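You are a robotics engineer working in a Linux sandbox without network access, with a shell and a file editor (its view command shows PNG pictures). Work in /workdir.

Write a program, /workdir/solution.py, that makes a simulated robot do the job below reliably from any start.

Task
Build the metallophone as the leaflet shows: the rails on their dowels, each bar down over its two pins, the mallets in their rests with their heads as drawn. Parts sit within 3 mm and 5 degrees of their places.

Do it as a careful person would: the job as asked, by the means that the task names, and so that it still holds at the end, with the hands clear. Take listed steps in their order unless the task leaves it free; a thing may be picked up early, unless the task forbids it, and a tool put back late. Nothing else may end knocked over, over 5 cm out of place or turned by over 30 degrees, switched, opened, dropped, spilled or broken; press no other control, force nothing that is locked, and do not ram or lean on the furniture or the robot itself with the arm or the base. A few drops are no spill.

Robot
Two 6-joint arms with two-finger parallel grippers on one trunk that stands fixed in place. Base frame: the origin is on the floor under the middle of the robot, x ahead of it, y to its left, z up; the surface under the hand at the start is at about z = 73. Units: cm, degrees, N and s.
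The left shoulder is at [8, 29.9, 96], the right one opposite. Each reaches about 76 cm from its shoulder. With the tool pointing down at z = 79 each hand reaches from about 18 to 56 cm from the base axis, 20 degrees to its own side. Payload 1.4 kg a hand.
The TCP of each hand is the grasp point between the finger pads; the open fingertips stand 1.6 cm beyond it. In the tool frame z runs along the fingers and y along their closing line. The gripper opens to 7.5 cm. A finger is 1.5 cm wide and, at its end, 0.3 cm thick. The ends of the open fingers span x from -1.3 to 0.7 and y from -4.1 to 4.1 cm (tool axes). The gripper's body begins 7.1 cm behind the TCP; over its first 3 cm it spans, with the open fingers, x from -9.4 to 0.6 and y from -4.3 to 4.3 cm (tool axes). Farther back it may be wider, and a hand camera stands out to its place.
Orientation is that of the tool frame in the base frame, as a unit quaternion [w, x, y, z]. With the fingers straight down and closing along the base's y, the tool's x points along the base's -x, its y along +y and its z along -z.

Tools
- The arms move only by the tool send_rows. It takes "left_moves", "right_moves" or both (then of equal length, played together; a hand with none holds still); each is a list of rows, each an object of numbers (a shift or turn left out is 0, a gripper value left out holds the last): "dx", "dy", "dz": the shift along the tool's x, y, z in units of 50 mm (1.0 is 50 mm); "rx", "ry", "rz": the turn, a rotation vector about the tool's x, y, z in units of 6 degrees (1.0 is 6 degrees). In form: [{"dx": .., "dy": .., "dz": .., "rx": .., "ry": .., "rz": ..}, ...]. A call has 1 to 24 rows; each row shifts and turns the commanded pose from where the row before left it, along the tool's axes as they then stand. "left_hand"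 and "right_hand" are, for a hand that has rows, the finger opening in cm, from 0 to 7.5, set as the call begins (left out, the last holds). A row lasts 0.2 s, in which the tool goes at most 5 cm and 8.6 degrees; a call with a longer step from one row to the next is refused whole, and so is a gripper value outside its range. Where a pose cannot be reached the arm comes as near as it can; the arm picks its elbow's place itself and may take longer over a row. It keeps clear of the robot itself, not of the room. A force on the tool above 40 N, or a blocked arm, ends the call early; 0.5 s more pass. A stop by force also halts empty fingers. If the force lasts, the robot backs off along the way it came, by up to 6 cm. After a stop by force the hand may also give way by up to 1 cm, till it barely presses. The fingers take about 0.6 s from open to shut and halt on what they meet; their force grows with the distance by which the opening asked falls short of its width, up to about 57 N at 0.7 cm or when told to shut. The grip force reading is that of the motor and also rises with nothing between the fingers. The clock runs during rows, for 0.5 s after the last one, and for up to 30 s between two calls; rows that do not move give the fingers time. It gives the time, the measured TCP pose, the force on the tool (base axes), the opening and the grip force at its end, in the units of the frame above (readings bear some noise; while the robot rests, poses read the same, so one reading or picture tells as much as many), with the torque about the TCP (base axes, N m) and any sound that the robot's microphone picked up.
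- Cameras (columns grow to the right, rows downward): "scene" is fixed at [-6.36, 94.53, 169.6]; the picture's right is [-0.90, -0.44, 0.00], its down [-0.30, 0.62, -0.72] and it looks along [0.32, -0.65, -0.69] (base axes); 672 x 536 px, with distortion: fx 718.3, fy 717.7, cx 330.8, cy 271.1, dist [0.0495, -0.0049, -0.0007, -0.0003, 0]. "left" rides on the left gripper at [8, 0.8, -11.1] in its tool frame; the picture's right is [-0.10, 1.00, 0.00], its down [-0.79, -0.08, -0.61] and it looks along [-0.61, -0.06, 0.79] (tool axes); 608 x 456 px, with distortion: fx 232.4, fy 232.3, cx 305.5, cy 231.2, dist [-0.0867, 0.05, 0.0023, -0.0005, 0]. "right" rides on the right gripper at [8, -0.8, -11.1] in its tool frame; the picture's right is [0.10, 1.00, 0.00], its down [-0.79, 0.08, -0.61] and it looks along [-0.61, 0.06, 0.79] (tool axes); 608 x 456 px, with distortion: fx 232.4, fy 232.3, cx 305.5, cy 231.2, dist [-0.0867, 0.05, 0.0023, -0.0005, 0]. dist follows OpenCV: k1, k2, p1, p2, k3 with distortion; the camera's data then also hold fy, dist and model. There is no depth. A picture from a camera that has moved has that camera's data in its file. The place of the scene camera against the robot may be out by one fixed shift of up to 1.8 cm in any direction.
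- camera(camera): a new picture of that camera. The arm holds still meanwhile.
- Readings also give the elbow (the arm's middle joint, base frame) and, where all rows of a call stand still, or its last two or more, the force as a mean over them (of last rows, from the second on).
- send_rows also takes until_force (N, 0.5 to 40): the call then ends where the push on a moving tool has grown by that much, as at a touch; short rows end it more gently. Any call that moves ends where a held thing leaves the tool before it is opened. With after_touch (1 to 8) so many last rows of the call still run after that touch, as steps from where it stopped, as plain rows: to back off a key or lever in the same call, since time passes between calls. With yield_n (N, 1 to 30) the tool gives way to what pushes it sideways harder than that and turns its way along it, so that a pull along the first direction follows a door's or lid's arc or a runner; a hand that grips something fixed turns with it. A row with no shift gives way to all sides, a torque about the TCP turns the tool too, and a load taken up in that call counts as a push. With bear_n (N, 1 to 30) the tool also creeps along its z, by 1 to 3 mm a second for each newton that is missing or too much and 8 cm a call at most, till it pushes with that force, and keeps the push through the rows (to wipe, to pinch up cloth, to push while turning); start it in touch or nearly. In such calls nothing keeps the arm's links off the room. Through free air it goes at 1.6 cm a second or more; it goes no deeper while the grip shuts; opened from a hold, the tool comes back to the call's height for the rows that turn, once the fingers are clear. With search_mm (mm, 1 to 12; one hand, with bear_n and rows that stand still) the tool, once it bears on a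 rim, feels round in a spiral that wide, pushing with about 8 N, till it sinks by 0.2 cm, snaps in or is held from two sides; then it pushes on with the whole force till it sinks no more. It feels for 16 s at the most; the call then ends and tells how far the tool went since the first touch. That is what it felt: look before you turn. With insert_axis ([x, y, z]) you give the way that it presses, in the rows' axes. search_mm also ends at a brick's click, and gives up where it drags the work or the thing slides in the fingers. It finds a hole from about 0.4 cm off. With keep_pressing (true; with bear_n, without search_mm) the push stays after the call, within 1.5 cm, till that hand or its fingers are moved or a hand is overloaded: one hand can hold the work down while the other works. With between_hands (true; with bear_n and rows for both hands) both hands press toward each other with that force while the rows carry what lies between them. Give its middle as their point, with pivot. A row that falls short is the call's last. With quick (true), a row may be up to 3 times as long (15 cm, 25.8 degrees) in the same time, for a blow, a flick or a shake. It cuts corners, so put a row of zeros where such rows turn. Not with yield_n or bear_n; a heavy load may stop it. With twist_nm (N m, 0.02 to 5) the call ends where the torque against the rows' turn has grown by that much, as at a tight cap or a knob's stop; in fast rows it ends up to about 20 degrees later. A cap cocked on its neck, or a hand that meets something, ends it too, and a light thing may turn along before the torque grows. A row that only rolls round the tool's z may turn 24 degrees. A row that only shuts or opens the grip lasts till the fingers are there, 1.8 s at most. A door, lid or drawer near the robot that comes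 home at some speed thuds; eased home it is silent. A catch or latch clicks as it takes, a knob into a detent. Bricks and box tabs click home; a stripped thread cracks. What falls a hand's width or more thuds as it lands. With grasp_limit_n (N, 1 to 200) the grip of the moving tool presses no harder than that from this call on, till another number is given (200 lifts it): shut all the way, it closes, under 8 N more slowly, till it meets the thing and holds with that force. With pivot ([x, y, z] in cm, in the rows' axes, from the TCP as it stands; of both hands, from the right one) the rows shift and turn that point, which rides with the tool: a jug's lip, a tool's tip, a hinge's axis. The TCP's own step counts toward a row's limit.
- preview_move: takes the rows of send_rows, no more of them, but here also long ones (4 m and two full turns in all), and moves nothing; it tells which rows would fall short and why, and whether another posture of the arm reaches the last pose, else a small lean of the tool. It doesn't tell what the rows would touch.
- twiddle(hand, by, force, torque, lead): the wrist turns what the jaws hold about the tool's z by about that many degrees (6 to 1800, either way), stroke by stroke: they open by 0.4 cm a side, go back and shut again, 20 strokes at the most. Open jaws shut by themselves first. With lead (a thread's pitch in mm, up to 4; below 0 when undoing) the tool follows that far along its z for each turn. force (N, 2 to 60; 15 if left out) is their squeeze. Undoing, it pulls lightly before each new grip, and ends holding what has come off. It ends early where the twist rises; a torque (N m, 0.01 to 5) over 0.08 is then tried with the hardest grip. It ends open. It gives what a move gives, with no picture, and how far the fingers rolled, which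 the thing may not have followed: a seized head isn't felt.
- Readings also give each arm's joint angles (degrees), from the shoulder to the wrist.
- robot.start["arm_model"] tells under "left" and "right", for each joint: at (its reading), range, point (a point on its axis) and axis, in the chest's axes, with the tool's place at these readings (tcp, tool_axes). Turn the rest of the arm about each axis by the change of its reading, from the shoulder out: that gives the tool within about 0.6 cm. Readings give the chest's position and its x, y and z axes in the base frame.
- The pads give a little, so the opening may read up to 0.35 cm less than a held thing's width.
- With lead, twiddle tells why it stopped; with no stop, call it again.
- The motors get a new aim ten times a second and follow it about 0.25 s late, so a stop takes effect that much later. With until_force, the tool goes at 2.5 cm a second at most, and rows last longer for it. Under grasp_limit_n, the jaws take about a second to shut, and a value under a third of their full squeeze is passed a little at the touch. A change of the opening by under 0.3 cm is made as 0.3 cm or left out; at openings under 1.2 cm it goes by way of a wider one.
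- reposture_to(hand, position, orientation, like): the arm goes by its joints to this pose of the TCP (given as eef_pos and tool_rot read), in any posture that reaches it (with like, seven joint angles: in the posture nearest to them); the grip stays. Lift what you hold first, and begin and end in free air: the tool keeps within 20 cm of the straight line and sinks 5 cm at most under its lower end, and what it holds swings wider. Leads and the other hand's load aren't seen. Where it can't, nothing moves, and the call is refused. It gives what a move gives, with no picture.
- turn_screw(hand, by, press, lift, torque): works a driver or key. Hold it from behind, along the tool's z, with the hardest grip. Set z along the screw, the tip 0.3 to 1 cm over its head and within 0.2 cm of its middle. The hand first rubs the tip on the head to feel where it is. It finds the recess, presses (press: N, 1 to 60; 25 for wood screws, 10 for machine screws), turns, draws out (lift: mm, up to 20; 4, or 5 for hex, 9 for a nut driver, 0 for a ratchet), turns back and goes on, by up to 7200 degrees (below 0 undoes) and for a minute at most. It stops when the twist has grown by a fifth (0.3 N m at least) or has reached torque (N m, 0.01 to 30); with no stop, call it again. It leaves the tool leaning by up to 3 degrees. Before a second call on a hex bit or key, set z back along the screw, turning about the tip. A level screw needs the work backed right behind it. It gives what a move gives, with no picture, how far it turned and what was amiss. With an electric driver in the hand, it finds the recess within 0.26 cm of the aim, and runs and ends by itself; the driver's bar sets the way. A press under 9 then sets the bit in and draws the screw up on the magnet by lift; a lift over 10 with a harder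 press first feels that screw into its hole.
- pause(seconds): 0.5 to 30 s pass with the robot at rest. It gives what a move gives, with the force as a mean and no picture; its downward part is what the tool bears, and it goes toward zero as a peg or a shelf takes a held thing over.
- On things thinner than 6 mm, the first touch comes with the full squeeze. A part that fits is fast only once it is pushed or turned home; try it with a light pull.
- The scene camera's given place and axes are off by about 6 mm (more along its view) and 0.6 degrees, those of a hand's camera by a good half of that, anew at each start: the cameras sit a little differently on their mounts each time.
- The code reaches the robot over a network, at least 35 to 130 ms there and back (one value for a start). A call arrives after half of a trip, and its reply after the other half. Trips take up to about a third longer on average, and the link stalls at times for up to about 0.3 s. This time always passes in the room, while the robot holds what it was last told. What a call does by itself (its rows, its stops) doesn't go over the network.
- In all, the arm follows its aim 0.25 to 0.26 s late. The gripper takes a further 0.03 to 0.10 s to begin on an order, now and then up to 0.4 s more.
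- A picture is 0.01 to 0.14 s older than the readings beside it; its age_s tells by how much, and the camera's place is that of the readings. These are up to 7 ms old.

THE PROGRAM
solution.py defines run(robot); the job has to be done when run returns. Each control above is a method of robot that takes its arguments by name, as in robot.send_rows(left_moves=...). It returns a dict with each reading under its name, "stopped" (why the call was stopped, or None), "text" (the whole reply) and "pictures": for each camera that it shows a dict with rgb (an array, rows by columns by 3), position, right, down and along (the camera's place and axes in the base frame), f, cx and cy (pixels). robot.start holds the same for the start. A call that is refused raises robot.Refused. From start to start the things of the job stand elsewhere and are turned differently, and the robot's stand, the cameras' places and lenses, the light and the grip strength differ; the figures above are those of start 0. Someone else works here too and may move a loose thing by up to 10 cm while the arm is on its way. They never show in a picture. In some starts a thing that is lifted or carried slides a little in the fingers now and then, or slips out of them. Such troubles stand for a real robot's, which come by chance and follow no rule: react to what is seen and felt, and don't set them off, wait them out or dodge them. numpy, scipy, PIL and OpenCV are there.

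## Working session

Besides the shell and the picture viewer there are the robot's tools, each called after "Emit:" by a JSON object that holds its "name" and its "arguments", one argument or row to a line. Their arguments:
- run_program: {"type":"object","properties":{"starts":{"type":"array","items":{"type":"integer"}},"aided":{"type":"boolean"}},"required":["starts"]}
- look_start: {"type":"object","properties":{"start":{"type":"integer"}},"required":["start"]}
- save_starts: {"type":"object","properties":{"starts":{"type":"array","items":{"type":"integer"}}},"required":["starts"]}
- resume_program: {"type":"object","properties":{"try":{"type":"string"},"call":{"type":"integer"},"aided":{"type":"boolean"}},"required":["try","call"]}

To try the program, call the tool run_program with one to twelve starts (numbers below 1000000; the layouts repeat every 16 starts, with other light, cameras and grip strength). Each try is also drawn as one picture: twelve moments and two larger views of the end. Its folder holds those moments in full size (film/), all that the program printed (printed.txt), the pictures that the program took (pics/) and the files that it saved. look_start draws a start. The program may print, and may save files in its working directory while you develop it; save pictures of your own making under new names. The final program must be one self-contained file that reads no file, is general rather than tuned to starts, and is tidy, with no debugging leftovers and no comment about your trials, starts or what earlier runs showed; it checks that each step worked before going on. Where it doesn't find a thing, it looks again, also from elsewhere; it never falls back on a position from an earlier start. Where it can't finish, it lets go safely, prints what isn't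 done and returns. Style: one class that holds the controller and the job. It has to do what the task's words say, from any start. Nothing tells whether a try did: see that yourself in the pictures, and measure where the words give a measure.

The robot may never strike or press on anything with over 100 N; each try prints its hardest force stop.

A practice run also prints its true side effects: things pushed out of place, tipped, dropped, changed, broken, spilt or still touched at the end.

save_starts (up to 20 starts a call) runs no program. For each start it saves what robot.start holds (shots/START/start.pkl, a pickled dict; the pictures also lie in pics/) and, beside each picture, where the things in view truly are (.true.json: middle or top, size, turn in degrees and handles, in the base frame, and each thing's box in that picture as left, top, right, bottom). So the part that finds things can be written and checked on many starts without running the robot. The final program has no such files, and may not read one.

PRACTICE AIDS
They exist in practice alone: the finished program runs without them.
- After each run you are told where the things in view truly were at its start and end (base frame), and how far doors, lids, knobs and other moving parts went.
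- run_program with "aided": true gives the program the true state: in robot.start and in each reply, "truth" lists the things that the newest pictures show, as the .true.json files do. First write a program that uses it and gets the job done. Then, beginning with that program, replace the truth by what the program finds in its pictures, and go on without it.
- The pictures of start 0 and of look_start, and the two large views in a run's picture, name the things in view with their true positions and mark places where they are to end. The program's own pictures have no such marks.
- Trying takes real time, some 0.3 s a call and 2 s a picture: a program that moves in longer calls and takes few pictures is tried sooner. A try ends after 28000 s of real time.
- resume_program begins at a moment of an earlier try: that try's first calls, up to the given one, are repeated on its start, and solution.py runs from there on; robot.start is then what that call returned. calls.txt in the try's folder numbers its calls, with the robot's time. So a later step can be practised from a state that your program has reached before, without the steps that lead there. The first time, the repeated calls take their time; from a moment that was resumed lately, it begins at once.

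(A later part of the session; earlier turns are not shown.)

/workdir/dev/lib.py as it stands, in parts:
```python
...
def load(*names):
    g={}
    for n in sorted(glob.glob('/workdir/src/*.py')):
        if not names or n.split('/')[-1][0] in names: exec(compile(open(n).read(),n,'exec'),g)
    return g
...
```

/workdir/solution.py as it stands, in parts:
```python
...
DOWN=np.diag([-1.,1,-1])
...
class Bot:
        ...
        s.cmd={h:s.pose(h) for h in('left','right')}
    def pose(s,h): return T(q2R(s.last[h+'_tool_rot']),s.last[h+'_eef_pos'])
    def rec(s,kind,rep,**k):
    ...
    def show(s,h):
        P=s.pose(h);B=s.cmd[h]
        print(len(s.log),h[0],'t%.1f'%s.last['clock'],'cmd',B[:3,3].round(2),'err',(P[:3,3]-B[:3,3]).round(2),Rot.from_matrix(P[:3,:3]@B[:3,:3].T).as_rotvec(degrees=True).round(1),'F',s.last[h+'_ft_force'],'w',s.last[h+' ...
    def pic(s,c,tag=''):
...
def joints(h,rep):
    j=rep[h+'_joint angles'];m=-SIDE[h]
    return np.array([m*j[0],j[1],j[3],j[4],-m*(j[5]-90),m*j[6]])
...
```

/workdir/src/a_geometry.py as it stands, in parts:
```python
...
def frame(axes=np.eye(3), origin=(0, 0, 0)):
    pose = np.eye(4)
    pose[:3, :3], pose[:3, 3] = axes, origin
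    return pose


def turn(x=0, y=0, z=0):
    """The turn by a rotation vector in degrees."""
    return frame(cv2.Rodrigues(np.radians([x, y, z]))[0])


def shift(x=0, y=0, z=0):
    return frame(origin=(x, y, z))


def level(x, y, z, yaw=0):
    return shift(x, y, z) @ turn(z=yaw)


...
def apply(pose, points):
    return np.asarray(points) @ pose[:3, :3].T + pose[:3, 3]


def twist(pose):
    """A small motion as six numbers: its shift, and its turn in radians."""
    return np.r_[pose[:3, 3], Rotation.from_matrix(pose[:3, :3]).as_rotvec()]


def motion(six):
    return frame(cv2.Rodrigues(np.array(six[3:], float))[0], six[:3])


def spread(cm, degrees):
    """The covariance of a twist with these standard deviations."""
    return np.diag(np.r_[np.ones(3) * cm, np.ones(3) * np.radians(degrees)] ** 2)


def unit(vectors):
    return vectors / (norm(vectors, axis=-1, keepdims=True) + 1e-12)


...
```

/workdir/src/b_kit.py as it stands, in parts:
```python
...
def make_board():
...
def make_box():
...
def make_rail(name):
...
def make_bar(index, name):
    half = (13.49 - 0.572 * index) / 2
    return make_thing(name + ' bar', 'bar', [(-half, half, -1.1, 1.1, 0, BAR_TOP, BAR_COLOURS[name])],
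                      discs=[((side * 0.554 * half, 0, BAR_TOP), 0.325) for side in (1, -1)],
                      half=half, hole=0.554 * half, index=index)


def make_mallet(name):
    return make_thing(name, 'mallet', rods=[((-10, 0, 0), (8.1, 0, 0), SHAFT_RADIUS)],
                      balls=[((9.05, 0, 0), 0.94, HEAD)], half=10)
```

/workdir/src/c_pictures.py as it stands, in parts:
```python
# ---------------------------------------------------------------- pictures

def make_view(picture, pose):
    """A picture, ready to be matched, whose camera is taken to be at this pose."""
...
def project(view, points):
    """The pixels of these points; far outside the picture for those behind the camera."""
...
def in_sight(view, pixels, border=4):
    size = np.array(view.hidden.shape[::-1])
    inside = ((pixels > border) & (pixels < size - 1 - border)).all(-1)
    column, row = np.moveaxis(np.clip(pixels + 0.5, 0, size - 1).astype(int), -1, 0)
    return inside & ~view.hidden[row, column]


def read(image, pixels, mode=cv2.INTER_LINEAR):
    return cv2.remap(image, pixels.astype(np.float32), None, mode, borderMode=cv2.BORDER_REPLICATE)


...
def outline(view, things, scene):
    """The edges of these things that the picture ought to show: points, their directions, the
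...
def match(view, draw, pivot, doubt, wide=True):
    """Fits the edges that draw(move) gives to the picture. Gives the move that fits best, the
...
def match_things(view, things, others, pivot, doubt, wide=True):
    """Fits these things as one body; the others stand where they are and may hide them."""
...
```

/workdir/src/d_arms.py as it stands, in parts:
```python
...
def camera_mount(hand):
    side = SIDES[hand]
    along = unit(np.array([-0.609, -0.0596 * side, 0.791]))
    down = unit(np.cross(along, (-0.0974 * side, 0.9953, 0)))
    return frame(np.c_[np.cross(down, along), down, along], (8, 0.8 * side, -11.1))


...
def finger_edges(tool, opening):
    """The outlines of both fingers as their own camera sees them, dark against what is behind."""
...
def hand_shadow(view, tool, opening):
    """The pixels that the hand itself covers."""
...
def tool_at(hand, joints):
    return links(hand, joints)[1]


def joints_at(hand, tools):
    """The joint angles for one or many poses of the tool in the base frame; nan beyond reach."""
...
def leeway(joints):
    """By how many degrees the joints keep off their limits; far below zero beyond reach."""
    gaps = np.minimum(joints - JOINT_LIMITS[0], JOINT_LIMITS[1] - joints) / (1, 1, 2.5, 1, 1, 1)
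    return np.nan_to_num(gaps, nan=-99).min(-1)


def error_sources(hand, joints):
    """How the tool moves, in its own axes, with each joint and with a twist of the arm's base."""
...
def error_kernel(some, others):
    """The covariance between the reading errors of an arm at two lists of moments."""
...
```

```bash
cd /workdir; cat >> src/c_pictures.py <<'E'
def likeness(rgb, colour, rivals):
    """How much more each pixel looks like this colour than like the rival ones (0 to 1)."""
    def features(values):
        logs = np.log(np.asarray(values, np.float32) + 15)
        return logs - 0.7 * logs.mean(-1, keepdims=True)
    seen = features(rgb)
    distances = [((seen - features(c)) ** 2).sum(-1) for c in [colour] + [c for c in rivals if c != colour]]
    return 1 / (1 + np.exp(np.clip((distances[0] - np.min(distances[1:], axis=0)) / 0.015, -30, 30)))


def plan_view(view, corner, size, height, step):
    """The picture laid out on the level plane at this height, and which of its cells are seen."""
    x, y = np.meshgrid(*(corner[i] + step * np.arange(int(size[i] / step)) for i in (0, 1)))
    pixels = project(view, np.dstack([x, y, np.full_like(x, height)]))
    return read(view.rgb, pixels), in_sight(view, pixels)


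def best_fits(evidence, corner, step, template, reach, yaws, count):
    """The places (x, y, yaw) at which template(x, y) best agrees with the evidence of a plan view."""
    x, y = np.meshgrid(*[step * np.arange(-int(reach / step), int(reach / step) + 1)] * 2)
    scores = np.array([cv2.filter2D(evidence.astype(np.float32), -1,
                                    template(x * cos + y * sin, y * cos - x * sin).astype(np.float32),
                                    borderType=cv2.BORDER_CONSTANT)
                       for cos, sin in zip(np.cos(np.radians(yaws)), np.sin(np.radians(yaws)))])
    best, found = scores.max(0), []
    for _ in range(count):
        row, column = np.unravel_index(best.argmax(), best.shape)
        yaw = yaws[scores[:, row, column].argmax()]
        found.append((best[row, column], corner[0] + step * column, corner[1] + step * row, yaw))
        along = unit(np.array([np.cos(np.radians(yaw)), np.sin(np.radians(yaw))])) * reach / step / 2
        ends = [tuple(int(v) for v in (column, row) + side * along) for side in (1, -1)]
        cv2.line(best, *ends, -1e9, int(max(3 / step, 6)))
    return found


def oblong(half_length, half_width, border):
    """A template for an oblong patch that ends where it should."""
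    def template(x, y):
        inside = (np.abs(x) < half_length) & (np.abs(y) < half_width)
        around = (np.abs(x) < half_length + 2 * border) & (np.abs(y) < half_width + border) & ~inside
        return (inside - 0.7 * around) / inside.sum()
    return template


E
cat > src/e_control.py <<'E'
# ---------------------------------------------------------------- the controller and the job

PALETTE = [TABLE, BOARD, WOOD, DARK, (98, 62, 25), (53, 33, 14), FELT, HEAD, (235, 228, 210),
           *BAR_COLOURS.values()]
FRICTION = np.array([0.17, 0.45, 0.35, 0.4, 0.25, 0.25])     # degrees by which each joint trails its aim


class Metallophone:
    def __init__(self, robot):
        self.robot = robot
        self.arms = [SimpleNamespace(hand=hand, mount=camera_mount(hand), joints=None, way=0.0, moments=[],
                                     trim=None, load=None, grip=None) for hand in SIDES]
        self.take_in(robot.start)
        for arm in self.arms:
            arm.sent = arm.read
        self.board, self.box = make_board(), make_box()
        self.board.pose = np.eye(4)
        self.rails = [make_rail('rail') for _ in range(2)]
        self.bars = [make_bar(index, name) for index, name in enumerate(BAR_COLOURS)]
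        self.mallets = [make_mallet('mallet') for _ in range(2)]
        self.parts = self.rails + self.bars + self.mallets
        self.anchor = np.eye(4)         # the board's frame in the base frame

    # ---- readings, and what they truly mean

    def take_in(self, reply):
        for arm in self.arms:
            w, *xyz = reply[arm.hand + '_tool_rot']
            arm.read = frame(Rotation.from_quat([*xyz, w]).as_matrix(), reply[arm.hand + '_eef_pos'])
            arm.opening = reply[arm.hand + '_width']
            angles, side = reply[arm.hand + '_joint angles'], SIDES[arm.hand]
            coarse = np.array([-side * angles[0], angles[1], angles[3], angles[4], side * (angles[5] - 90),
                               -side * angles[6]])
            fine = joints_at(arm.hand, arm.read)
            joints = fine if np.abs(fine - coarse).max() < 2 else coarse
            arm.way += 0 if arm.joints is None else np.abs(joints - arm.joints).sum()
            arm.joints = joints

    def moment(self, arm, joints, **more):
        by_joint, by_base = error_sources(arm.hand, joints)
        return SimpleNamespace(joints=joints, way=arm.way, by_joint=by_joint, by_base=by_base, **more)

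    def learn(self, arm, tool, cover):
        """Notes where a picture showed the tool to be, and fits the errors of the readings anew."""
        noise = 4 * cover + spread(0.01, 0.02)
        arm.moments = arm.moments[-80:] + [self.moment(arm, arm.joints, read=arm.read, tool=tool, noise=noise)]
        if sum(len(other.moments) for other in self.arms) <= 8:
            self.settle_anchor()
        for other in self.arms:
            if other.moments:
                kernel = error_kernel(other.moments, other.moments)
                for i, moment in enumerate(other.moments):
                    kernel[6 * i:6 * i + 6, 6 * i:6 * i + 6] += moment.noise
                other.precision = inv(kernel)
                other.weights = other.precision @ np.concatenate(
                    [twist(inv(m.read) @ self.anchor @ m.tool) for m in other.moments])

    def settle_anchor(self):
        """Puts the board, level, where the readings agree best with the pictures."""
        star = np.vstack([np.eye(3), -np.eye(3)]) * 8
        moments = [moment for arm in self.arms for moment in arm.moments]
        seen, told = (np.vstack([apply(getattr(m, key), star) for m in moments]) for key in ('tool', 'read'))
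        a, b = ((points - points.mean(0))[:, :2] @ (1, 1j) for points in (seen, told))
        self.anchor = shift(*told.mean(0)) @ turn(z=np.angle(np.vdot(a, b), deg=True)) @ shift(*-seen.mean(0))

    def reading_error(self, arm, joints):
        """The motion from the tool's pose as read to its true pose at these joints, and its covariance."""
        here = [self.moment(arm, joints)]
        if not arm.moments:
            return np.eye(4), error_kernel(here, here)
        link = error_kernel(here, arm.moments)
        return motion(link @ arm.weights), error_kernel(here, here) - link @ arm.precision @ link.T

    def tool(self, arm):
        return inv(self.anchor) @ arm.read @ self.reading_error(arm, arm.joints)[0]

    def aim(self, arm, tool):
        """The joints that truly bring the tool to this pose; nan beyond reach."""
        joints = arm.joints
        for _ in range(3):
            found = joints_at(arm.hand, self.anchor @ tool @ inv(self.reading_error(arm, joints)[0]))
            if np.isnan(found).any():
                found[1:4] = (70, 25, 85)
                joints, found = found, np.full(6, np.nan)
            else:
                joints = found
        return found

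    # ---- moving

    def play(self, arm, poses, opening=None, rest=0, **options):
        """Sends the tool through these poses (as read, one for each row). Tells whether it got there."""
        rows = []
        for pose in poses:
            whole = twist(inv(arm.sent) @ pose)
            count = int(max(norm(whole[:3]) / 4.8, norm(whole[3:]) / np.radians(8.3))) + 1
            marks = [motion(whole * i / count) for i in range(count + 1)]
            for a, b in zip(marks, marks[1:]):
                step = twist(inv(a) @ b) / np.repeat([5, np.radians(6)], 3)
                rows.append(dict(zip(('dx', 'dy', 'dz', 'rx', 'ry', 'rz'), step.tolist())))
            arm.sent = pose
        rows += [{}] * rest
        if opening is not None:
            options[arm.hand + '_hand'] = float(opening)
        for first in range(0, len(rows), 24):
            reply = self.robot.send_rows(**{arm.hand + '_moves': rows[first:first + 24]}, **options)
            self.take_in(reply)
            if reply['stopped'] or 'out of reach' in reply['text']:
                arm.sent = arm.read
                return False
        return True

    def sweep(self, arm, start, end, pace):
        """Poses that lead from the joints start to the joints end, eased at both ends: the tool turns
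        as the joints do, and goes straight as far as the arm's reach lets it."""
        a, b = tool_at(arm.hand, start), tool_at(arm.hand, end)
        count = int(1.5 * max(norm(b[:3, 3] - a[:3, 3]) / pace, np.abs(end - start).max() / 8)) + 1
        poses = []
        for share in 0.5 - 0.5 * np.cos(np.pi * np.arange(1, count + 1) / count):
            swung = tool_at(arm.hand, start + share * (end - start))
            straight = frame(swung[:3, :3], a[:3, 3] + share * (b[:3, 3] - a[:3, 3]))
            fits = leeway(joints_at(arm.hand, straight)) > min(1, leeway(start), leeway(end))
            poses.append(straight if fits else swung)
        return poses

    def go(self, arm, tools, pace=3.5, **options):
        """Moves the tool through these true poses."""
        start, poses = joints_at(arm.hand, arm.sent), []
        start = arm.joints if np.isnan(start).any() else start
        for tool in tools:
            end = self.aim(arm, tool)
            if leeway(end) < -1:
                return False
            poses += self.sweep(arm, start, end, pace)
            start = end
        arm.trim = None
        return self.play(arm, poses, **options)

    def come_down(self, arm, tool, rise=1.0):
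        """Comes down to this true pose from above. Each joint arrives from a known side, so its
        friction and play act as the last time, and what it fell short by then is made up for."""
        end = self.aim(arm, tool)
        travel = end - self.aim(arm, shift(z=rise) @ tool)
        if np.isnan(travel).any():
            return False
        if arm.trim is None:
            arm.sides = np.where(travel > -0.03, 1, -1)
            arm.trim, arm.arrivals = arm.sides * FRICTION, 0
        above = end + arm.trim - arm.sides * np.maximum(arm.sides * travel + FRICTION, 2 * FRICTION + 0.4)
        shares = (0, 0, 0.35, 0.7, 0.9, 1)
        if not self.play(arm, [tool_at(arm.hand, above + s * (end + arm.trim - above)) for s in shares], rest=1):
            arm.trim = None
            return False
        arm.arrivals += 1
        arm.shortfall = end - arm.joints
        arm.trim = arm.trim + max(1 / arm.arrivals, 0.5) * arm.shortfall.clip(-1, 1)
        return True

    def sink(self, arm, depth, pace=0.25, **options):
        """Goes on straight down (or up) from where the tool stands."""
        tool, start = self.tool(arm), joints_at(arm.hand, arm.sent)
        travel = self.aim(arm, shift(z=-depth) @ tool) - self.aim(arm, tool)
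        if np.isnan(start + travel).any():
            return False
        count = int(abs(depth) / pace) + 1
        return self.play(arm, [tool_at(arm.hand, start + travel * (i + 1) / count) for i in range(count)], **options)

    # ---- looking

    def standing(self, *but):
        """The things whose places are known, less these and what the hands hold."""
        but += tuple(arm.load for arm in self.arms)
        return [thing for thing in [self.board, self.box] + self.parts
                if thing.pose is not None and not any(thing is other for other in but)]

    def picture(self, arm):
        view = make_view(self.robot.camera(camera=arm.hand)['pictures'][arm.hand], self.tool(arm) @ arm.mount)
        view.hidden = hand_shadow(view, self.tool(arm), arm.opening)
        return view

    def locate(self, arm, view, things, slack=0.0):
        """Finds from these things where the camera truly stood. Tells whether that worked."""
        tool = view.pose @ inv(arm.mount)
        doubt = 1.5 * self.reading_error(arm, arm.joints)[1] + spread(0.1 + slack, 0.2 + slack)
        carried = []
        if arm.load:
            arm.load.pose = tool @ arm.grip
            carried = [arm.load]
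        fit = view.fit = match_things(view, things, carried, tool, doubt)
        if not fit or fit.score < 0.6 or len(fit.met) < 120:
            return False
        view.pose = inv(fit.move) @ view.pose
        self.learn(arm, view.pose @ inv(arm.mount), fit.cover)
        return True

    def look(self, arm, *but):
        """A picture whose camera's true place is known, or None."""
        view = self.picture(arm)
        things = self.standing(*but)
        return view if self.locate(arm, view, things) or self.locate(arm, view, things, slack=1.0) else None

    def calibrate(self, arm):
        """Finds from the outlines of the open fingers how the camera sits on the hand."""
        view = make_view(self.robot.camera(camera=arm.hand)['pictures'][arm.hand], arm.mount)
        fit = match(view, lambda move: finger_edges(move, arm.opening), arm.mount,
                    spread(np.array([0.25, 0.25, 0.45]), 0.2))
        if fit and fit.score > 0.72:
            arm.mount = view.pose = inv(fit.move) @ arm.mount
            view.hidden = hand_shadow(view, np.eye(4), arm.opening)
            return view

    def find_board(self, arm, view):
        """Searches a picture for the board, and sets the board's frame by it."""
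        view.pose = arm.read @ arm.mount
        rgb, seen = plan_view(view, (0, -70), (90, 140), 73.9, 1.0)
        evidence = seen * (2 * likeness(rgb, BOARD, [TABLE, HEAD, (60, 40, 28)]) - 1)
        for _, x, y, yaw in best_fits(evidence, (0, -70), 1.0, oblong(17, 39, 3), 52, np.arange(-40, 41, 4), 3):
            self.anchor = level(x, y, 73.9, yaw)
            view.pose = self.tool(arm) @ arm.mount
            if self.locate(arm, view, [self.board, self.box], slack=1.0):
                return True
        return False

    def inspect(self, view, thing, doubt, wide=True):
        """Fits one thing to a picture, within this doubt about its own axes."""
        return match_things(view, [thing], self.standing(thing), thing.pose, doubt, wide)
E
cat > dev/devlog.py <<'E'
class Spy:
    """dev only: records calls"""
    def __init__(s,robot):s.r=robot;s.start=robot.start;s.Refused=robot.Refused;s.log=[];s.last=robot.start
    def __getattr__(s,k):
        f=getattr(s.r,k)
        def call(**a):
            rep=f(**a);s.log.append((k,a,rep))
            if k!='camera':s.last=rep
            if rep.get('stopped') or 'out of reach' in rep['text']:print('   !!',len(s.log),rep.get('stopped'),rep['text'][:200].replace('\n',' '))
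            return rep
        return call
def show(view,fits,name,z=2):
    im=cv2.resize(view.rgb.astype(np.uint8),None,fx=z,fy=z,interpolation=cv2.INTER_CUBIC)
    for f in fits:
        if f is None:continue
        for u,m in zip(project(view,f[0]),f[1]):
            cv2.circle(im,tuple(np.round((u+.5)*z-.5).astype(int)),1,(0,0,255) if m>.5 else (255,0,255),-1)
    cv2.imwrite(name,im[:,:,::-1])
np.set_printoptions(suppress=True,linewidth=200,precision=2)
def deg(t):return np.r_[t[:3],np.degrees(t[3:])]
E
cat > dev/e5.py <<'E'
import pickle,time
SLOT={0:(2.9,-28.5),1:(8.3,28.5),2:(13.7,-28.5),3:(-2.5,28.5),4:(-2.5,-28.5),5:(13.7,28.5),6:(8.3,-28.5),7:(2.9,28.5)}
def hand(pitch,yaw=0,roll=0): return turn(z=yaw)@turn(x=roll)@turn(y=-pitch)@DOWN@shift(-.2-.008*pitch,0,-1.6)
class X(Metallophone):
    def begin(s):
        s.box.pose=shift(5.8)
        for arm in s.arms:
            sd=SIDES[arm.hand];s.go(arm,[shift(27,sd*20,103)@turn(y=-15)@DOWN],rest=1)
        for arm in s.arms:
            v=s.calibrate(arm)
            if arm is s.arms[0]:print('board',s.find_board(arm,v),v.fit.score,deg(twist(s.anchor)))
            else:v.pose=s.tool(arm)@arm.mount;print(s.locate(arm,v,[s.board,s.box],1.),v.fit.score,deg(twist(s.anchor)))
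        for r,x in zip(s.rails,(-7.8,-13)):r.pose=level(x,0,0,90)
        for i,b in enumerate(s.bars):b.pose=level(*SLOT[i],1.2,90)
        for m,sd in zip(s.mallets,(1,-1)):m.pose=level(-11.1,28*sd,1.6,90*sd)
    def see(s,arm,tag,*but):
        before=s.tool(arm);v=s.look(arm,*but);n=len(s.robot.log)
        if v is None:print(n,tag,'LOST');return
        fits=[(apply(inv(v.fit.move),v.fit.edges.points),v.fit.met)];msg=''
        fits=[(outline(v,s.standing(*but),s.standing(*but)+([arm.load] if arm.load else [])).points,np.ones(9999))]
        if arm.load:
            p=arm.load;tool=v.pose@inv(arm.mount);p.pose=tool@arm.grip
            f=s.inspect(v,p,spread(.25,2.5));p.pose=f.move@p.pose;arm.grip=inv(tool)@p.pose
            msg='held %.2f %d %s sd %s'%(f.score,len(f.met),deg(f.twist),deg(np.sqrt(np.diag(f.cover))));fits.append((f.edges.points,f.met))
        print(n,tag,'cam %.2f'%v.fit.score,deg(twist(inv(before)@s.tool(arm))),msg)
        show(v,fits,'o%03d.jpg'%n);return v
    def pick(s,arm,p,G,op):
        s.go(arm,[shift(z=5)@s.tool(arm)] if s.tool(arm)[2,3]<10 else [],opening=op,rest=1)
        s.go(arm,[shift(z=9)@p.pose@G,shift(z=3.5)@p.pose@G],opening=op,rest=1);v=s.see(arm,'pre')
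        f=s.inspect(v,p,spread(np.array([.3,.3,.02]),np.array([.1,.1,2])));print('  part %.2f'%f.score,deg(f.twist));p.pose=f.move@p.pose
        for i in range(2):s.come_down(arm,shift(z=1.5)@p.pose@G);print('  short',arm.shortfall,deg(twist(inv(shift(z=1.5)@p.pose@G)@s.tool(arm))))
        s.sink(arm,1.5,rest=1);s.see(arm,'down');print('  at',deg(twist(inv(p.pose@G)@s.tool(arm))))
        s.play(arm,[],opening=0,rest=5);print('  grip',arm.opening,s.robot.last[arm.hand+'_gripper_force'])
        arm.load=p;arm.grip=inv(s.tool(arm))@p.pose
        s.go(arm,[shift(z=3)@s.tool(arm)],rest=1,pace=1);s.see(arm,'up')
    def put(s,arm,goal,depth,op,n=4):
        p=arm.load;holes=[(p.hole,0,0),(-p.hole,0,0)]
        err=lambda:(apply(p.pose,holes)-apply(goal,holes)).ravel()
        s.go(arm,[shift(z=goal[2,3]+depth+2-p.pose[2,3])@s.tool(arm),shift(z=depth+2)@goal@inv(arm.grip)],rest=1);s.see(arm,'over');print('  err',err())
        for i in range(n):
            s.come_down(arm,shift(z=depth+(.9 if i==0 else .35))@goal@inv(arm.grip));s.see(arm,'hover');e=err();print('  err',e,'short',arm.shortfall,s.robot.last[arm.hand+'_ft_force'])
            if i>1 and max(norm(e[:2]),norm(e[3:5]))<.1:break
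        for d in(.8,e[2]-.8):
            s.sink(arm,d,rest=1);s.see(arm,'sunk');print('  err',err(),s.robot.last[arm.hand+'_ft_force'])
        s.play(arm,[],opening=op,rest=3);arm.load=None;s.go(arm,[shift(z=4)@s.tool(arm)],rest=1,pace=1.5)
        v=s.see(arm,'left',p);p.pose=goal;f=s.inspect(v,p,spread(.2,1.5));print('  seated %.2f'%f.score,deg(f.twist));p.pose=f.move@p.pose
def run(robot):
    robot=Spy(robot);s=X(robot);s.begin();L,R=s.arms
    s.go(R,[shift(-15,-38,25)@turn(y=-10)@DOWN])
    for k,r in enumerate(s.rails):
        a,b=apply(s.box.pose,np.c_[DOWELS[k],[BOX_TOP]*2]);goal=level(*(a+b)/2,np.degrees(np.arctan2(*(b-a)[1::-1])))
        if k==0:s.pick(L,r,shift(z=FELT_TOP+.15)@hand(15,-90),5.4);s.put(L,goal,DOWEL_TOP-BOX_TOP,5.2)
        else:s.pick(L,r,shift(z=.3)@hand(0,180),3.2);s.put(L,goal,DOWEL_TOP-BOX_TOP,2.8)
    for i in(1,3):
        b=s.bars[i];pins=[apply(r.pose,((3.5-i)*PIN_PITCH,0,FELT_TOP)) for r in s.rails]
        goal=level(*np.mean(pins,0),np.degrees(np.arctan2(*(pins[0]-pins[1])[1::-1])));print('pins',norm(pins[0]-pins[1]),2*b.hole)
        s.pick(L,b,shift(z=-.25)@hand(5),3.8);s.put(L,goal,PIN_TOP-FELT_TOP,3.0)
    pickle.dump((robot.start,robot.log),open('log.pkl','wb'))
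E
cat src/*.py dev/devlog.py dev/e5.py > solution.py; python -c "import solution"
```

```text
(no output)
```

Emit:
{"name": "run_program", "arguments": {
  "starts": [0]
}}

```text
start 0: the program crashed; ended at 5 s after 4 calls; force stops 0; side effects: none; picture: runs/007_start0/film.png
truly, at the start (base frame, cm): pin rail middle [28.7, 9.0, 75.3], turned -90.0 degrees; pin rail middle [23.5, 9.0, 75.3], turned -90.0 degrees; tone bar middle [39.4, -19.5, 75.3], turned 0.0 degrees; tone bar middle [44.8, 37.5, 75.3], turned 0.0 degrees; tone bar middle [50.2, -19.5, 75.3], turned 0.0 degrees; tone bar middle [34.0, 37.5, 75.3], turned 0.0 degrees; tone bar middle [34.0, -19.5, 75.3], turned 0.0 degrees; tone bar middle [50.2, 37.5, 75.3], turned 0.0 degrees; tone bar middle [44.8, -19.5, 75.3], turned 0.0 degrees; tone bar middle [39.4, 37.5, 75.3], turned 0.0 degrees; lesson mallet middle [25.4, 37.0, 75.4], turned 90.0 degrees; lesson mallet middle [25.4, -19.0, 75.4], turned -90.0 degrees; metallophone work board middle [36.5, 9.0, 74.4], turned -90.0 degrees; metallophone sound box middle [42.3, 9.0, 76.2], turned -90.0 degrees
truly, at the end (base frame, cm): pin rail middle [28.7, 9.0, 75.3], turned -90.0 degrees; pin rail middle [23.5, 9.0, 75.3], turned -90.0 degrees; tone bar middle [39.4, -19.5, 75.3], turned 0.0 degrees; tone bar middle [44.8, 37.5, 75.3], turned 0.0 degrees; tone bar middle [50.2, -19.5, 75.3], turned 0.0 degrees; tone bar middle [34.0, 37.5, 75.3], turned 0.0 degrees; tone bar middle [34.0, -19.5, 75.3], turned 0.0 degrees; tone bar middle [50.2, 37.5, 75.3], turned 0.0 degrees; tone bar middle [44.8, -19.5, 75.3], turned 0.0 degrees; tone bar middle [39.4, 37.5, 75.3], turned 0.0 degrees; lesson mallet middle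 [25.4, 37.0, 75.4], turned 90.0 degrees; lesson mallet middle [25.4, -19.0, 75.4], turned -90.0 degrees; metallophone work board middle [36.5, 9.0, 74.4], turned -90.0 degrees; metallophone sound box middle [42.3, 9.0, 76.2], turned -90.0 degrees; yellow choir t-shirt middle [53.0, -45.4, 76.3], its own corners (two of the hem, then the upper outer ends) [[46.4, -45.7, 73.1], [52.0, -45.9, 73.1], [55.8, -55.3, 73.1], [47.2, -37.6, 73.6]], the middle of its top edge [61.2, -46.0, 73.2], 20% lying open
board True 0.7326336212942139 [36.39  8.71 73.85  0.    0.   -0.63]
Traceback (most recent call last):
  File "solution.py", line 829, in run
    robot=Spy(robot);s=X(robot);s.begin();L,R=s.arms
                                ~~~~~~~^^
  File "solution.py", line 793, in begin
    else:v.pose=s.tool(arm)@arm.mount;print(s.locate(arm,v,[s.board,s.box],1.),v.fit.score,deg(twist(s.anchor)))
         ^^^^^^
AttributeError: 'NoneType' object has no attribute 'pose' and no __dict__ for setting new attributes
```

```bash
cd /workdir; ls runs/007_start0/pics; python -c "
import cv2,numpy as np,glob
f=sorted(glob.glob('runs/007_start0/pics/*.png'))[-2:]
cv2.imwrite('v/a.png',np.hstack([cv2.imread(x) for x in f]))"
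```

```text
000_left.json
000_left.png
000_right.json
000_right.png
000_scene.json
000_scene.png
003_left.json
003_left.png
004_right.json
004_right.png
```

View /workdir/v/a.png

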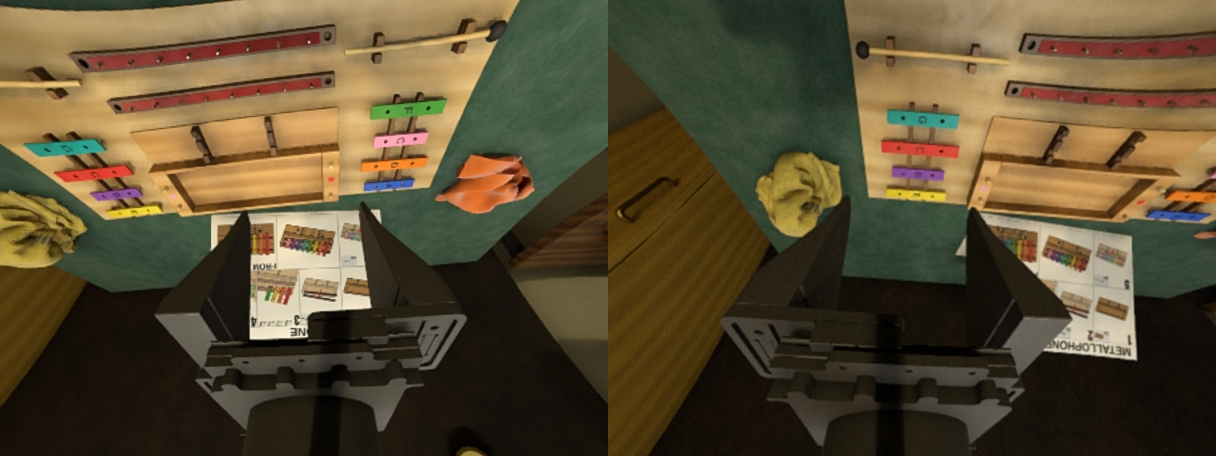

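```bash
cd /workdir; python - <<'E'
import re
s=open('src/e_control.py').read()
a=s.index("    def calibrate(");b=s.index("    def find_board(")
s=s[:a]+'''    def calibrate(self, arm, view):
        """Finds from the outlines of the open fingers how the camera sits on the hand."""
        own = SimpleNamespace(**{**vars(view), 'pose': camera_mount(arm.hand), 'hidden': view.hidden & False})
        fit = match(own, lambda move: finger_edges(move, arm.opening), own.pose,
                    spread(np.array([0.25, 0.25, 0.45]), 0.2))
        if fit and fit.score > max(arm.calibration, 0.5):
            mount = inv(fit.move) @ own.pose
            for moment in arm.moments:
                moment.tool = moment.tool @ arm.mount @ inv(mount)
            arm.mount, arm.calibration = mount, fit.score

'''+s[b:]
s=s.replace("trim=None, load=None, grip=None) for hand in SIDES]","calibration=0, trim=None, load=None, grip=None) for hand in SIDES]")
s=s.replace('''        view = make_view(self.robot.camera(camera=arm.hand)['pictures'][arm.hand], self.tool(arm) @ arm.mount)
        view.hidden = hand_shadow(view, self.tool(arm), arm.opening)
''','''        tool = self.tool(arm)
        view = make_view(self.robot.camera(camera=arm.hand)['pictures'][arm.hand], None)
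        if arm.opening > WIDEST - 0.2 and arm.calibration < 0.85:
            self.calibrate(arm, view)
        view.pose = tool @ arm.mount
        view.hidden = hand_shadow(view, tool, arm.opening)
''')
open('src/e_control.py','w').write(s)
s=open('dev/e5.py').read()
s=s.replace("v=s.calibrate(arm)","v=s.picture(arm);print(arm.calibration,arm.mount[:3,3])")
s=s.replace("    s.go(R,[shift(-15,-38,25)@turn(y=-10)@DOWN])","    s.go(R,[shift(-15,-38,25)@turn(y=-10)@DOWN]);s.go(L,[shift(-10,10,15)@DOWN],rest=1);s.see(L,'cal');print(L.calibration,L.mount[:3,3])")
open('dev/e5.py','w').write(s)
E
cat src/*.py dev/devlog.py dev/e5.py > solution.py; python -c "import solution"
```

```text
(no output)
```

Emit:
{"name": "run_program", "arguments": {
  "starts": [0]
}}

```text
start 0: the program crashed; ended at 179 s after 116 calls; force stops 0; side effects: none; picture: runs/008_start0/film.png
truly, at the start (base frame, cm): pin rail middle [28.7, 9.0, 75.3], turned -90.0 degrees; pin rail middle [23.5, 9.0, 75.3], turned -90.0 degrees; tone bar middle [39.4, -19.5, 75.3], turned 0.0 degrees; tone bar middle [44.8, 37.5, 75.3], turned 0.0 degrees; tone bar middle [50.2, -19.5, 75.3], turned 0.0 degrees; tone bar middle [34.0, 37.5, 75.3], turned 0.0 degrees; tone bar middle [34.0, -19.5, 75.3], turned 0.0 degrees; tone bar middle [50.2, 37.5, 75.3], turned 0.0 degrees; tone bar middle [44.8, -19.5, 75.3], turned 0.0 degrees; tone bar middle [39.4, 37.5, 75.3], turned 0.0 degrees; lesson mallet middle [25.4, 37.0, 75.4], turned 90.0 degrees; lesson mallet middle [25.4, -19.0, 75.4], turned -90.0 degrees; metallophone work board middle [36.5, 9.0, 74.4], turned -90.0 degrees; metallophone sound box middle [42.3, 9.0, 76.2], turned -90.0 degrees
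truly, at the end (base frame, cm): pin rail middle [48.6, 9.0, 78.7], turned -92.0 degrees; pin rail middle [40.0, 9.2, 78.2], turned -88.0 degrees; tone bar middle [39.4, -19.5, 75.3], turned 0.0 degrees; tone bar middle [45.3, 18.4, 79.2], turned -86.0 degrees; tone bar middle [50.2, -19.5, 75.3], turned 0.0 degrees; tone bar middle [45.5, 10.8, 79.2], turned -89.0 degrees; tone bar middle [34.0, -19.5, 75.3], turned 0.0 degrees; tone bar middle [50.2, 37.5, 75.3], turned 0.0 degrees; tone bar middle [44.8, -19.5, 75.3], turned 0.0 degrees; tone bar middle [39.4, 37.5, 75.3], turned 0.0 degrees; lesson mallet middle [25.4, 37.0, 75.4], turned 90.0 degrees; lesson mallet middle [25.4, -19.0, 75.4], turned -90.0 degrees; metallophone sound box middle [42.3, 9.0, 76.2], turned -90.0 degrees; metallophone work board middle [36.5, 9.0, 74.4], turned -90.0 degrees; metallophone leaflet middle [67.8, 15.8, 86.3], turned -96.0 degrees; yellow choir t-shirt middle [53.0, -45.4, 76.3], its own corners (two of the hem, then the upper outer ends) [[46.4, -45.7, 73.1], [52.0, -45.9, 73.1], [55.8, -55.3, 73.1], [47.2, -37.6, 73.6]], the middle of its top edge [61.2, -46.0, 73.2], 20% lying open
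295848 6.522796000000001
92 pre cam 0.80 [ 0.09 -0.05 -0.05  0.13  0.1   0.05] 
  part 0.84 [ 0.   -0.   -0.    0.    0.01 -0.09]
  short [ 0.09 -0.09  0.07 -0.14 -0.36 -0.33] [-0.05  0.09  0.04 -0.28 -0.29  0.43]
  short [-0.2  -0.2   0.25 -0.25  0.13  0.28] [-0.07 -0.02  0.02 -0.16  0.2  -0.47]
96 down cam 0.80 [-0.01  0.01 -0.    0.03  0.   -0.07] 
  at [-0.12  0.01 -0.05 -0.14  0.21 -0.53]
  grip 2.09 56.5
99 up cam 0.79 [ 0.01  0.01  0.02 -0.04  0.   -0.03] held 0.73 84 [ 0.03  0.01 -0.03  0.1   0.11 -0.08] sd [0.05 0.03 0.07 2.21 0.71 0.27]
101 over LOST
  err [0.08 0.19 3.37 0.08 0.19 3.36]
103 hover LOST
  err [-0.09  0.04  1.99 -0.09  0.07  1.99] short [ 0.08 -0.05 -0.46  0.38 -0.17 -0.25] [0.2, 0.5, 0.4]
105 hover LOST
  err [0.06 0.05 1.7  0.06 0.04 1.7 ] short [-0.1  -0.11  0.27 -0.19  0.04  0.02] [-0.1, 0.3, -0.6]
107 hover LOST
  err [-0.01  0.11  1.57 -0.01  0.09  1.61] short [-0.21 -0.15  0.05 -0.09  0.24 -0.08] [0.4, 0.3, 1.4]
109 hover LOST
  err [-0.05  0.02  1.56 -0.05  0.03  1.6 ] short [-0.01 -0.26  0.23 -0.26  0.03 -0.11] [-2.2, 1.4, -0.1]
111 sunk LOST
  err [ 0.05 -0.02  0.91  0.05  0.    0.93] [0.3, -1.0, -0.4]
113 sunk LOST
  err [0.09 0.01 0.16 0.09 0.02 0.17] [2.6, -1.8, -0.9]
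116 left LOST
Traceback (most recent call last):
  File "solution.py", line 843, in run
    s.pick(L,b,shift(z=-.25)@hand(5),3.8);s.put(L,goal,PIN_TOP-FELT_TOP,3.0)
                                          ~~~~~^^^^^^^^^^^^^^^^^^^^^^^^^^^^^
  File "solution.py", line 832, in put
    v=s.see(arm,'left',p);p.pose=goal;f=s.inspect(v,p,spread(.2,1.5));print('  seated %.2f'%f.score,deg(f.twist));p.pose=f.move@p.pose
                                        ~~~~~~~~~^^^^^^^^^^^^^^^^^^^^
  File "solution.py", line 766, in inspect
    return match_things(view, [thing], self.standing(thing), thing.pose, doubt, wide)
  File "solution.py", line 349, in match_things
    return match(view, draw, pivot, doubt, wide)
  File "solution.py", line 328, in match
    edges = draw(pivot @ motion(found) @ inv(pivot))
  File "solution.py", line 348, in draw
    return outline(view, group, group + others)
  File "solution.py", line 236, in outline
    eye, rows = view.pose[:3, 3], []
                ^^^^^^^^^
AttributeError: 'NoneType' object has no attribute 'pose'
```

```bash
cd /workdir; head -95 runs/008_start0/printed.txt | cut -c1-170 | sed 's/  */ /g'
```

```text
0.8556798402609178 [ 8.6 1.02 -11.63]
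board True 0.7326336212942139 [36.39 8.71 73.85 0. 0. -0.63]
0.7095888887346321 [ 7.86 -0.53 -10.99]
True 0.7265404099057305 [36.53 9.11 73.99 0. 0. 0.19]
7 cal cam 0.80 [-0.1 0.02 0.04 -0.27 -0.04 -0.13] 
0.8556798402609178 [ 8.6 1.02 -11.63]
10 pre cam 0.78 [-0.04 0.06 0.07 -0.15 -0.17 0.12] 
 part 0.83 [-0.01 -0.01 -0.01 -0.01 -0.03 0.07]
 short [-0.08 -0.04 -0.32 0.23 -0.06 -0.09] [ 0.1 0.15 0.1 -0.14 0.06 0.03]
 short [-0.11 -0.15 -0.01 -0.04 0.04 -0.22] [ 0.04 0.1 0.07 -0.12 0.17 0.15]
14 down cam 0.74 [ 0.08 -0.04 -0.02 -0.05 0.03 0.15] 
 at [ 0.02 0.03 0.03 -0.06 -0.02 0.28]
 grip 4.07 57.2
17 up cam 0.78 [ 0.01 -0. 0.05 -0.03 -0.07 -0.01] held 0.80 310 [-0.01 -0.01 0.01 -0.76 -0.14 0.05] sd [0.02 0.02 0.01 0.59 0.08 0.08]
19 over cam 0.77 [ 0.12 -0.08 0.18 -0.16 0.02 0.12] held 0.74 295 [ 0.12 0.01 0.02 -0.95 0.33 -0.32] sd [0.03 0.02 0.01 0.62 0.09 0.09]
 err [-0.1 0.13 3.31 -0.14 0.13 3.09]
21 hover cam 0.76 [ 0. -0.04 -0. 0.12 -0.08 -0.04] held 0.75 287 [-0.06 0. -0.01 0.32 -0.16 0.14] sd [0.02 0.02 0.01 0.64 0.09 0.09]
 err [-0.18 0.11 1.92 -0.15 0.11 1.72] short [-0.08 -0.49 -0.11 -0.04 -0.09 -0.18] [-1.4, -0.7, -0.8]
23 hover cam 0.76 [-0. 0.03 0.02 -0.04 -0.02 0.01] held 0.75 289 [ 0.01 0. -0. 0.15 0.04 -0.04] sd [0.03 0.02 0.01 0.63 0.09 0.09]
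 err [ 0.01 -0. 1.67 0.05 -0.01 1.76] short [-0.02 0.02 -0.01 0.08 0.12 0.14] [-0.7, 0.0, -0.7]
25 hover cam 0.77 [-0.01 -0.01 -0.01 0.02 -0.02 -0.01] held 0.76 289 [ 0. -0. 0. -0.09 -0. -0. ] sd [0.02 0.02 0.01 0.63 0.09 0.09]
 err [-0.1 -0.03 1.68 -0.04 -0.03 1.78] short [-0.02 0.15 -0.26 0.09 0.17 0.1 ] [-1.1, 0.0, -0.5]
27 hover cam 0.76 [-0. 0.03 0. 0.01 -0.01 -0.05] held 0.74 291 [-0.01 -0. -0. 0.13 -0.04 0.03] sd [0.02 0.02 0.01 0.63 0.09 0.09]
 err [0.11 0.05 1.82 0.04 0.05 1.73] short [ 0.07 0.09 -0. 0.08 -0.25 -0.19] [-0.4, 0.8, 0.5]
29 sunk cam 0.76 [ 0.04 -0.05 0.04 0. 0.03 0.15] held 0.75 289 [ 0.02 -0. -0. -0.07 0.03 -0.02] sd [0.02 0.02 0.01 0.62 0.09 0.09]
 err [ 0.04 0.1 1.02 -0.02 0.1 0.89] [-2.6, 1.5, -0.3]
31 sunk cam 0.77 [-0.05 0.03 -0.04 0. -0.09 -0.01] held 0.70 302 [ 0.01 0.01 -0. 0.34 0.03 -0.02] sd [0.03 0.02 0.01 0.65 0.1 0.1 ]
 err [0.08 0.06 0.19 0.03 0.06 0.17] [0.3, 0.3, 0.5]
34 left cam 0.67 [-0. 0.04 0.05 -0.02 0.04 -0.11] 
 seated 0.75 [ 0.03 -0.03 0.11 -0.85 0.09 0.01]
37 pre cam 0.71 [ 0.01 0.24 0.05 -0.17 1.44 -0.17] 
 part 0.71 [-0.14 0.01 -0. 0.01 0. -0.1 ]
 short [-0.21 -0.43 -0.07 0.14 -0.12 -0.13] [ 0.18 0.04 0.21 0.1 0.34 -0.07]
 short [ 0.22 0.24 -0.39 0.41 -0.1 0.3 ] [-0.02 -0.11 0.01 -0.23 -0.16 -0.08]
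41 down cam 0.67 [-0.01 -0.06 -0.02 0.03 -0.04 0.14] 
 at [-0.05 -0.04 -0.06 -0.03 -0.04 0.24]
 grip 1.71 57.3
44 up cam 0.71 [-0.01 0.01 0.02 -0.1 -0.04 0. ] held 0.82 151 [-0.09 0.04 0. 1.34 0.18 0.01] sd [0.11 0.04 0.14 1.42 1.21 0.13]
46 over cam 0.76 [-0.1 -0.09 0.01 0.24 -0.07 0.01] held 0.80 140 [-0.01 0.03 -0.11 0.26 -0.24 -0.22] sd [0.1 0.04 0.15 1.5 1.27 0.14]
 err [-0.22 -0.36 3.28 -0.32 -0.37 3.25]
48 hover cam 0.78 [ 0.09 0. -0.01 0.09 0.07 -0.15] held 0.78 177 [-0.03 -0.04 -0.09 -1.53 -0.28 -0.05] sd [0.09 0.02 0.14 0.62 1.22 0.13]
 err [-0.02 0.15 2.09 0.03 0.16 1.68] short [-0.02 -0.57 0.24 -0.13 -0.1 -0.07] [0.2, 0.6, 0.3]
50 hover cam 0.79 [-0.05 -0.01 -0.01 -0.01 -0.05 0.04] held 0.79 175 [-0. -0.01 0.03 -0.19 0.17 0.04] sd [0.09 0.02 0.13 0.63 1.23 0.13]
 err [-0.06 -0.1 1.74 0.06 -0.1 2.09] short [-0.08 0.46 -0.35 0.23 0.25 0.14] [-0.9, -0.3, -0.6]
52 hover cam 0.79 [ 0.02 -0.01 0.01 0.02 0.03 -0.01] held 0.78 136 [-0.01 -0.01 -0.07 -0.8 -0.09 -0.09] sd [0.09 0.05 0.15 1.59 1.22 0.17]
 err [ 0.12 -0.02 1.6 0. -0.03 1.62] short [-0. 0.07 -0.17 0.33 0. -0.12] [-0.4, 0.1, -0.3]
54 hover cam 0.79 [-0.02 0.01 -0.02 -0.04 -0.01 -0.03] held 0.79 126 [ 0.07 0.01 0.04 0.78 -0.27 -0.03] sd [0.1 0.05 0.15 1.55 1.3 0.17]
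 err [ 0.01 0.08 1.78 -0. 0.08 1.68] short [-0.09 0.12 -0.29 0.25 0.14 -0.13] [-0.4, 0.2, 0.5]
56 sunk cam 0.79 [ 0.03 0.02 0.01 -0. 0.01 0. ] held 0.80 172 [ 0.02 0.05 -0.09 1.7 0.17 -0.03] sd [0.09 0.02 0.14 0.62 1.22 0.13]
 err [-0.07 0.12 1.14 -0.09 0.12 1.11] [-0.7, -1.1, -0.1]
58 sunk cam 0.78 [ 0.01 -0.01 -0.03 0. 0.01 -0. ] held 0.80 150 [-0. -0.02 0.03 -0.48 -0.27 -0.07] sd [0.12 0.04 0.15 1.41 1.29 0.13]
 err [-0.05 0.14 1.2 -0.09 0.14 0.99] [-0.8, -0.6, 5.9]
61 left cam 0.79 [ 0.1 0.11 0.01 -0.1 0.07 -0.12] 
 seated 0.79 [-0.08 0.16 0.68 0.17 -0.36 -0.04]
pins 7.38736608773751 7.1565720000000015
65 pre cam 0.79 [ 0.1 -0.06 -0.07 0.15 0.5 0.01] 
 part 0.81 [ 0.01 -0.01 -0. 0. 0.01 -0.05]
 short [ 0. 0.01 0.12 -0.06 0.1 -0.01] [ 0.01 -0.06 -0.06 0.09 0.06 0. ]
 short [-0. -0.22 0.1 -0.13 -0.01 -0.09] [ 0.02 0.06 0.1 -0.23 0.06 0.1 ]
69 down cam 0.77 [ 0. -0.04 -0.01 0.03 0.08 -0.1 ] 
 at [-0.1 0.05 -0.01 -0.21 -0.19 0.01]
 grip 2.09 56.5
72 up cam 0.77 [-0. -0.03 0.08 0.06 0. -0.07] held 0.83 74 [ 0.03 0.11 -0.03 -0.19 -0.17 -0.16] sd [0.07 0.02 0.09 2.23 0.56 0.2 ]
74 over cam 0.72 [-0.07 0.08 -0.07 -0.03 -0.01 -0.39] held 0.65 75 [ 0. -0. -0.03 -0.16 0.02 -0.01] sd [0.09 0.03 0.12 2.25 0.72 0.23]
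 err [0.14 0.33 3.53 0.14 0.28 3.53]
76 hover cam 0.68 [ 0.05 -0.16 -0.01 0.1 0.03 0.28] held 0.66 86 [ 0. 0. 0.02 0.19 -0.06 -0.03] sd [0.05 0.02 0.08 2.12 0.61 0.23]
 err [-0.02 -0.08 2.19 -0.02 -0.03 2.19] short [-0.16 -0.04 -0.05 0.08 -0.02 -0.13] [-0.2, -0.7, 0.7]
78 hover cam 0.68 [-0. -0.06 0.01 0.04 -0. 0.03] held 0.68 87 [-0.06 0.02 0.08 0.29 1.73 -0.28] sd [0.05 0.02 0.08 2.08 0.57 0.22]
 err [ 0.01 -0.24 2.04 0.01 -0.19 2.27] short [ 0.15 0.04 0.94 -1.06 0.12 0.04] [1.1, -0.5, 2.8]
80 hover cam 0.72 [ 0.09 -0.06 -0.02 0. 0.05 0.08] held 0.71 87 [ 0.05 -0.01 -0.02 0.05 3.54 0.02] sd [0.06 0.02 0.07 1.97 0.53 0.21]
 err [-0.38 -0.22 1.6 -0.35 -0.23 2.14] short [ 0.1 -0.06 0.54 -1.28 0.57 0.26] [1.0, -0.2, 4.4]
82 hover cam 0.68 [-0.02 -0.02 -0.01 0.07 0.04 -0.01] held 0.63 86 [-0.06 0.01 0.11 0.37 4.9 -0.02] sd [0.08 0.02 0.08 1.95 0.51 0.22]
 err [-0.1 -0.15 1.56 -0.07 -0.16 2.2 ] short [ 0.08 0.1 0.05 -0.21 0.46 0.21] [0.3, -1.1, 4.0]
84 sunk cam 0.68 [-0. -0.02 -0.03 0.05 0.01 -0.01] held 0.62 86 [-0.04 0. 0.07 -0.13 3.39 -0.03] sd [0.09 0.02 0.08 1.86 0.49 0.22]
 err [-0.13 -0.15 1.19 -0.06 -0.15 2.23] [-0.3, -1.1, 5.8]
86 sunk cam 0.68 [-0.02 -0.01 -0.04 0.06 -0.02 0.02] held 0.52 85 [-0.24 0.01 0.09 0.31 3.3 0.11] sd [0.09 0.03 0.08 1.85 0.47 0.22]
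 err [-0.28 -0.13 0.84 -0.15 -0.15 2.22] [0.3, -1.6, 5.5]
89 left cam 0.66 [-0.03 0.17 0.06 -0.12 0.02 -0.04] 
 seated 0.37 [ 0.04 -0.11 0.07 -0.1 1.05 1.68]
pins 6.719727473295848 6.522796000000001
92 pre cam 0.80 [ 0.09 -0.05 -0.05 0.13 0.1 0.05] 
 part 0.84 [ 0. -0. -0. 0. 0.01 -0.09]
 short [ 0.09 -0.09 0.07 -0.14 -0.36 -0.33] [-0.05 0.09 0.04 -0.28 -0.29 0.43]
 short [-0.2 -0.2 0.25 -0.25 0.13 0.28] [-0.07 -0.02 0.02 -0.16 0.2 -0.47]
96 down cam 0.80 [-0.01 0.01 -0. 0.03 0. -0.07] 
 at [-0.12 0.01 -0.05 -0.14 0.21 -0.53]
 grip 2.09 56.5
99 up cam 0.79 [ 0.01 0.01 0.02 -0.04 0. -0.03] held 0.73 84 [ 0.03 0.01 -0.03 0.1 0.11 -0.08] sd [0.05 0.03 0.07 2.21 0.71 0.27]
101 over LOST
 err [0.08 0.19 3.37 0.08 0.19 3.36]
103 hover LOST
 err [-0.09 0.04 1.99 -0.09 0.07 1.99] short [ 0.08 -0.05 -0.46 0.38 -0.17 -0.25] [0.2, 0.5, 0.4]
105 hover LOST
 err [0.06 0.05 1.7 0.06 0.04 1.7 ] short [-0.1 -0.11 0.27 -0.19 0.04 0.02] [-0.1, 0.3, -0.6]
107 hover LOST
```

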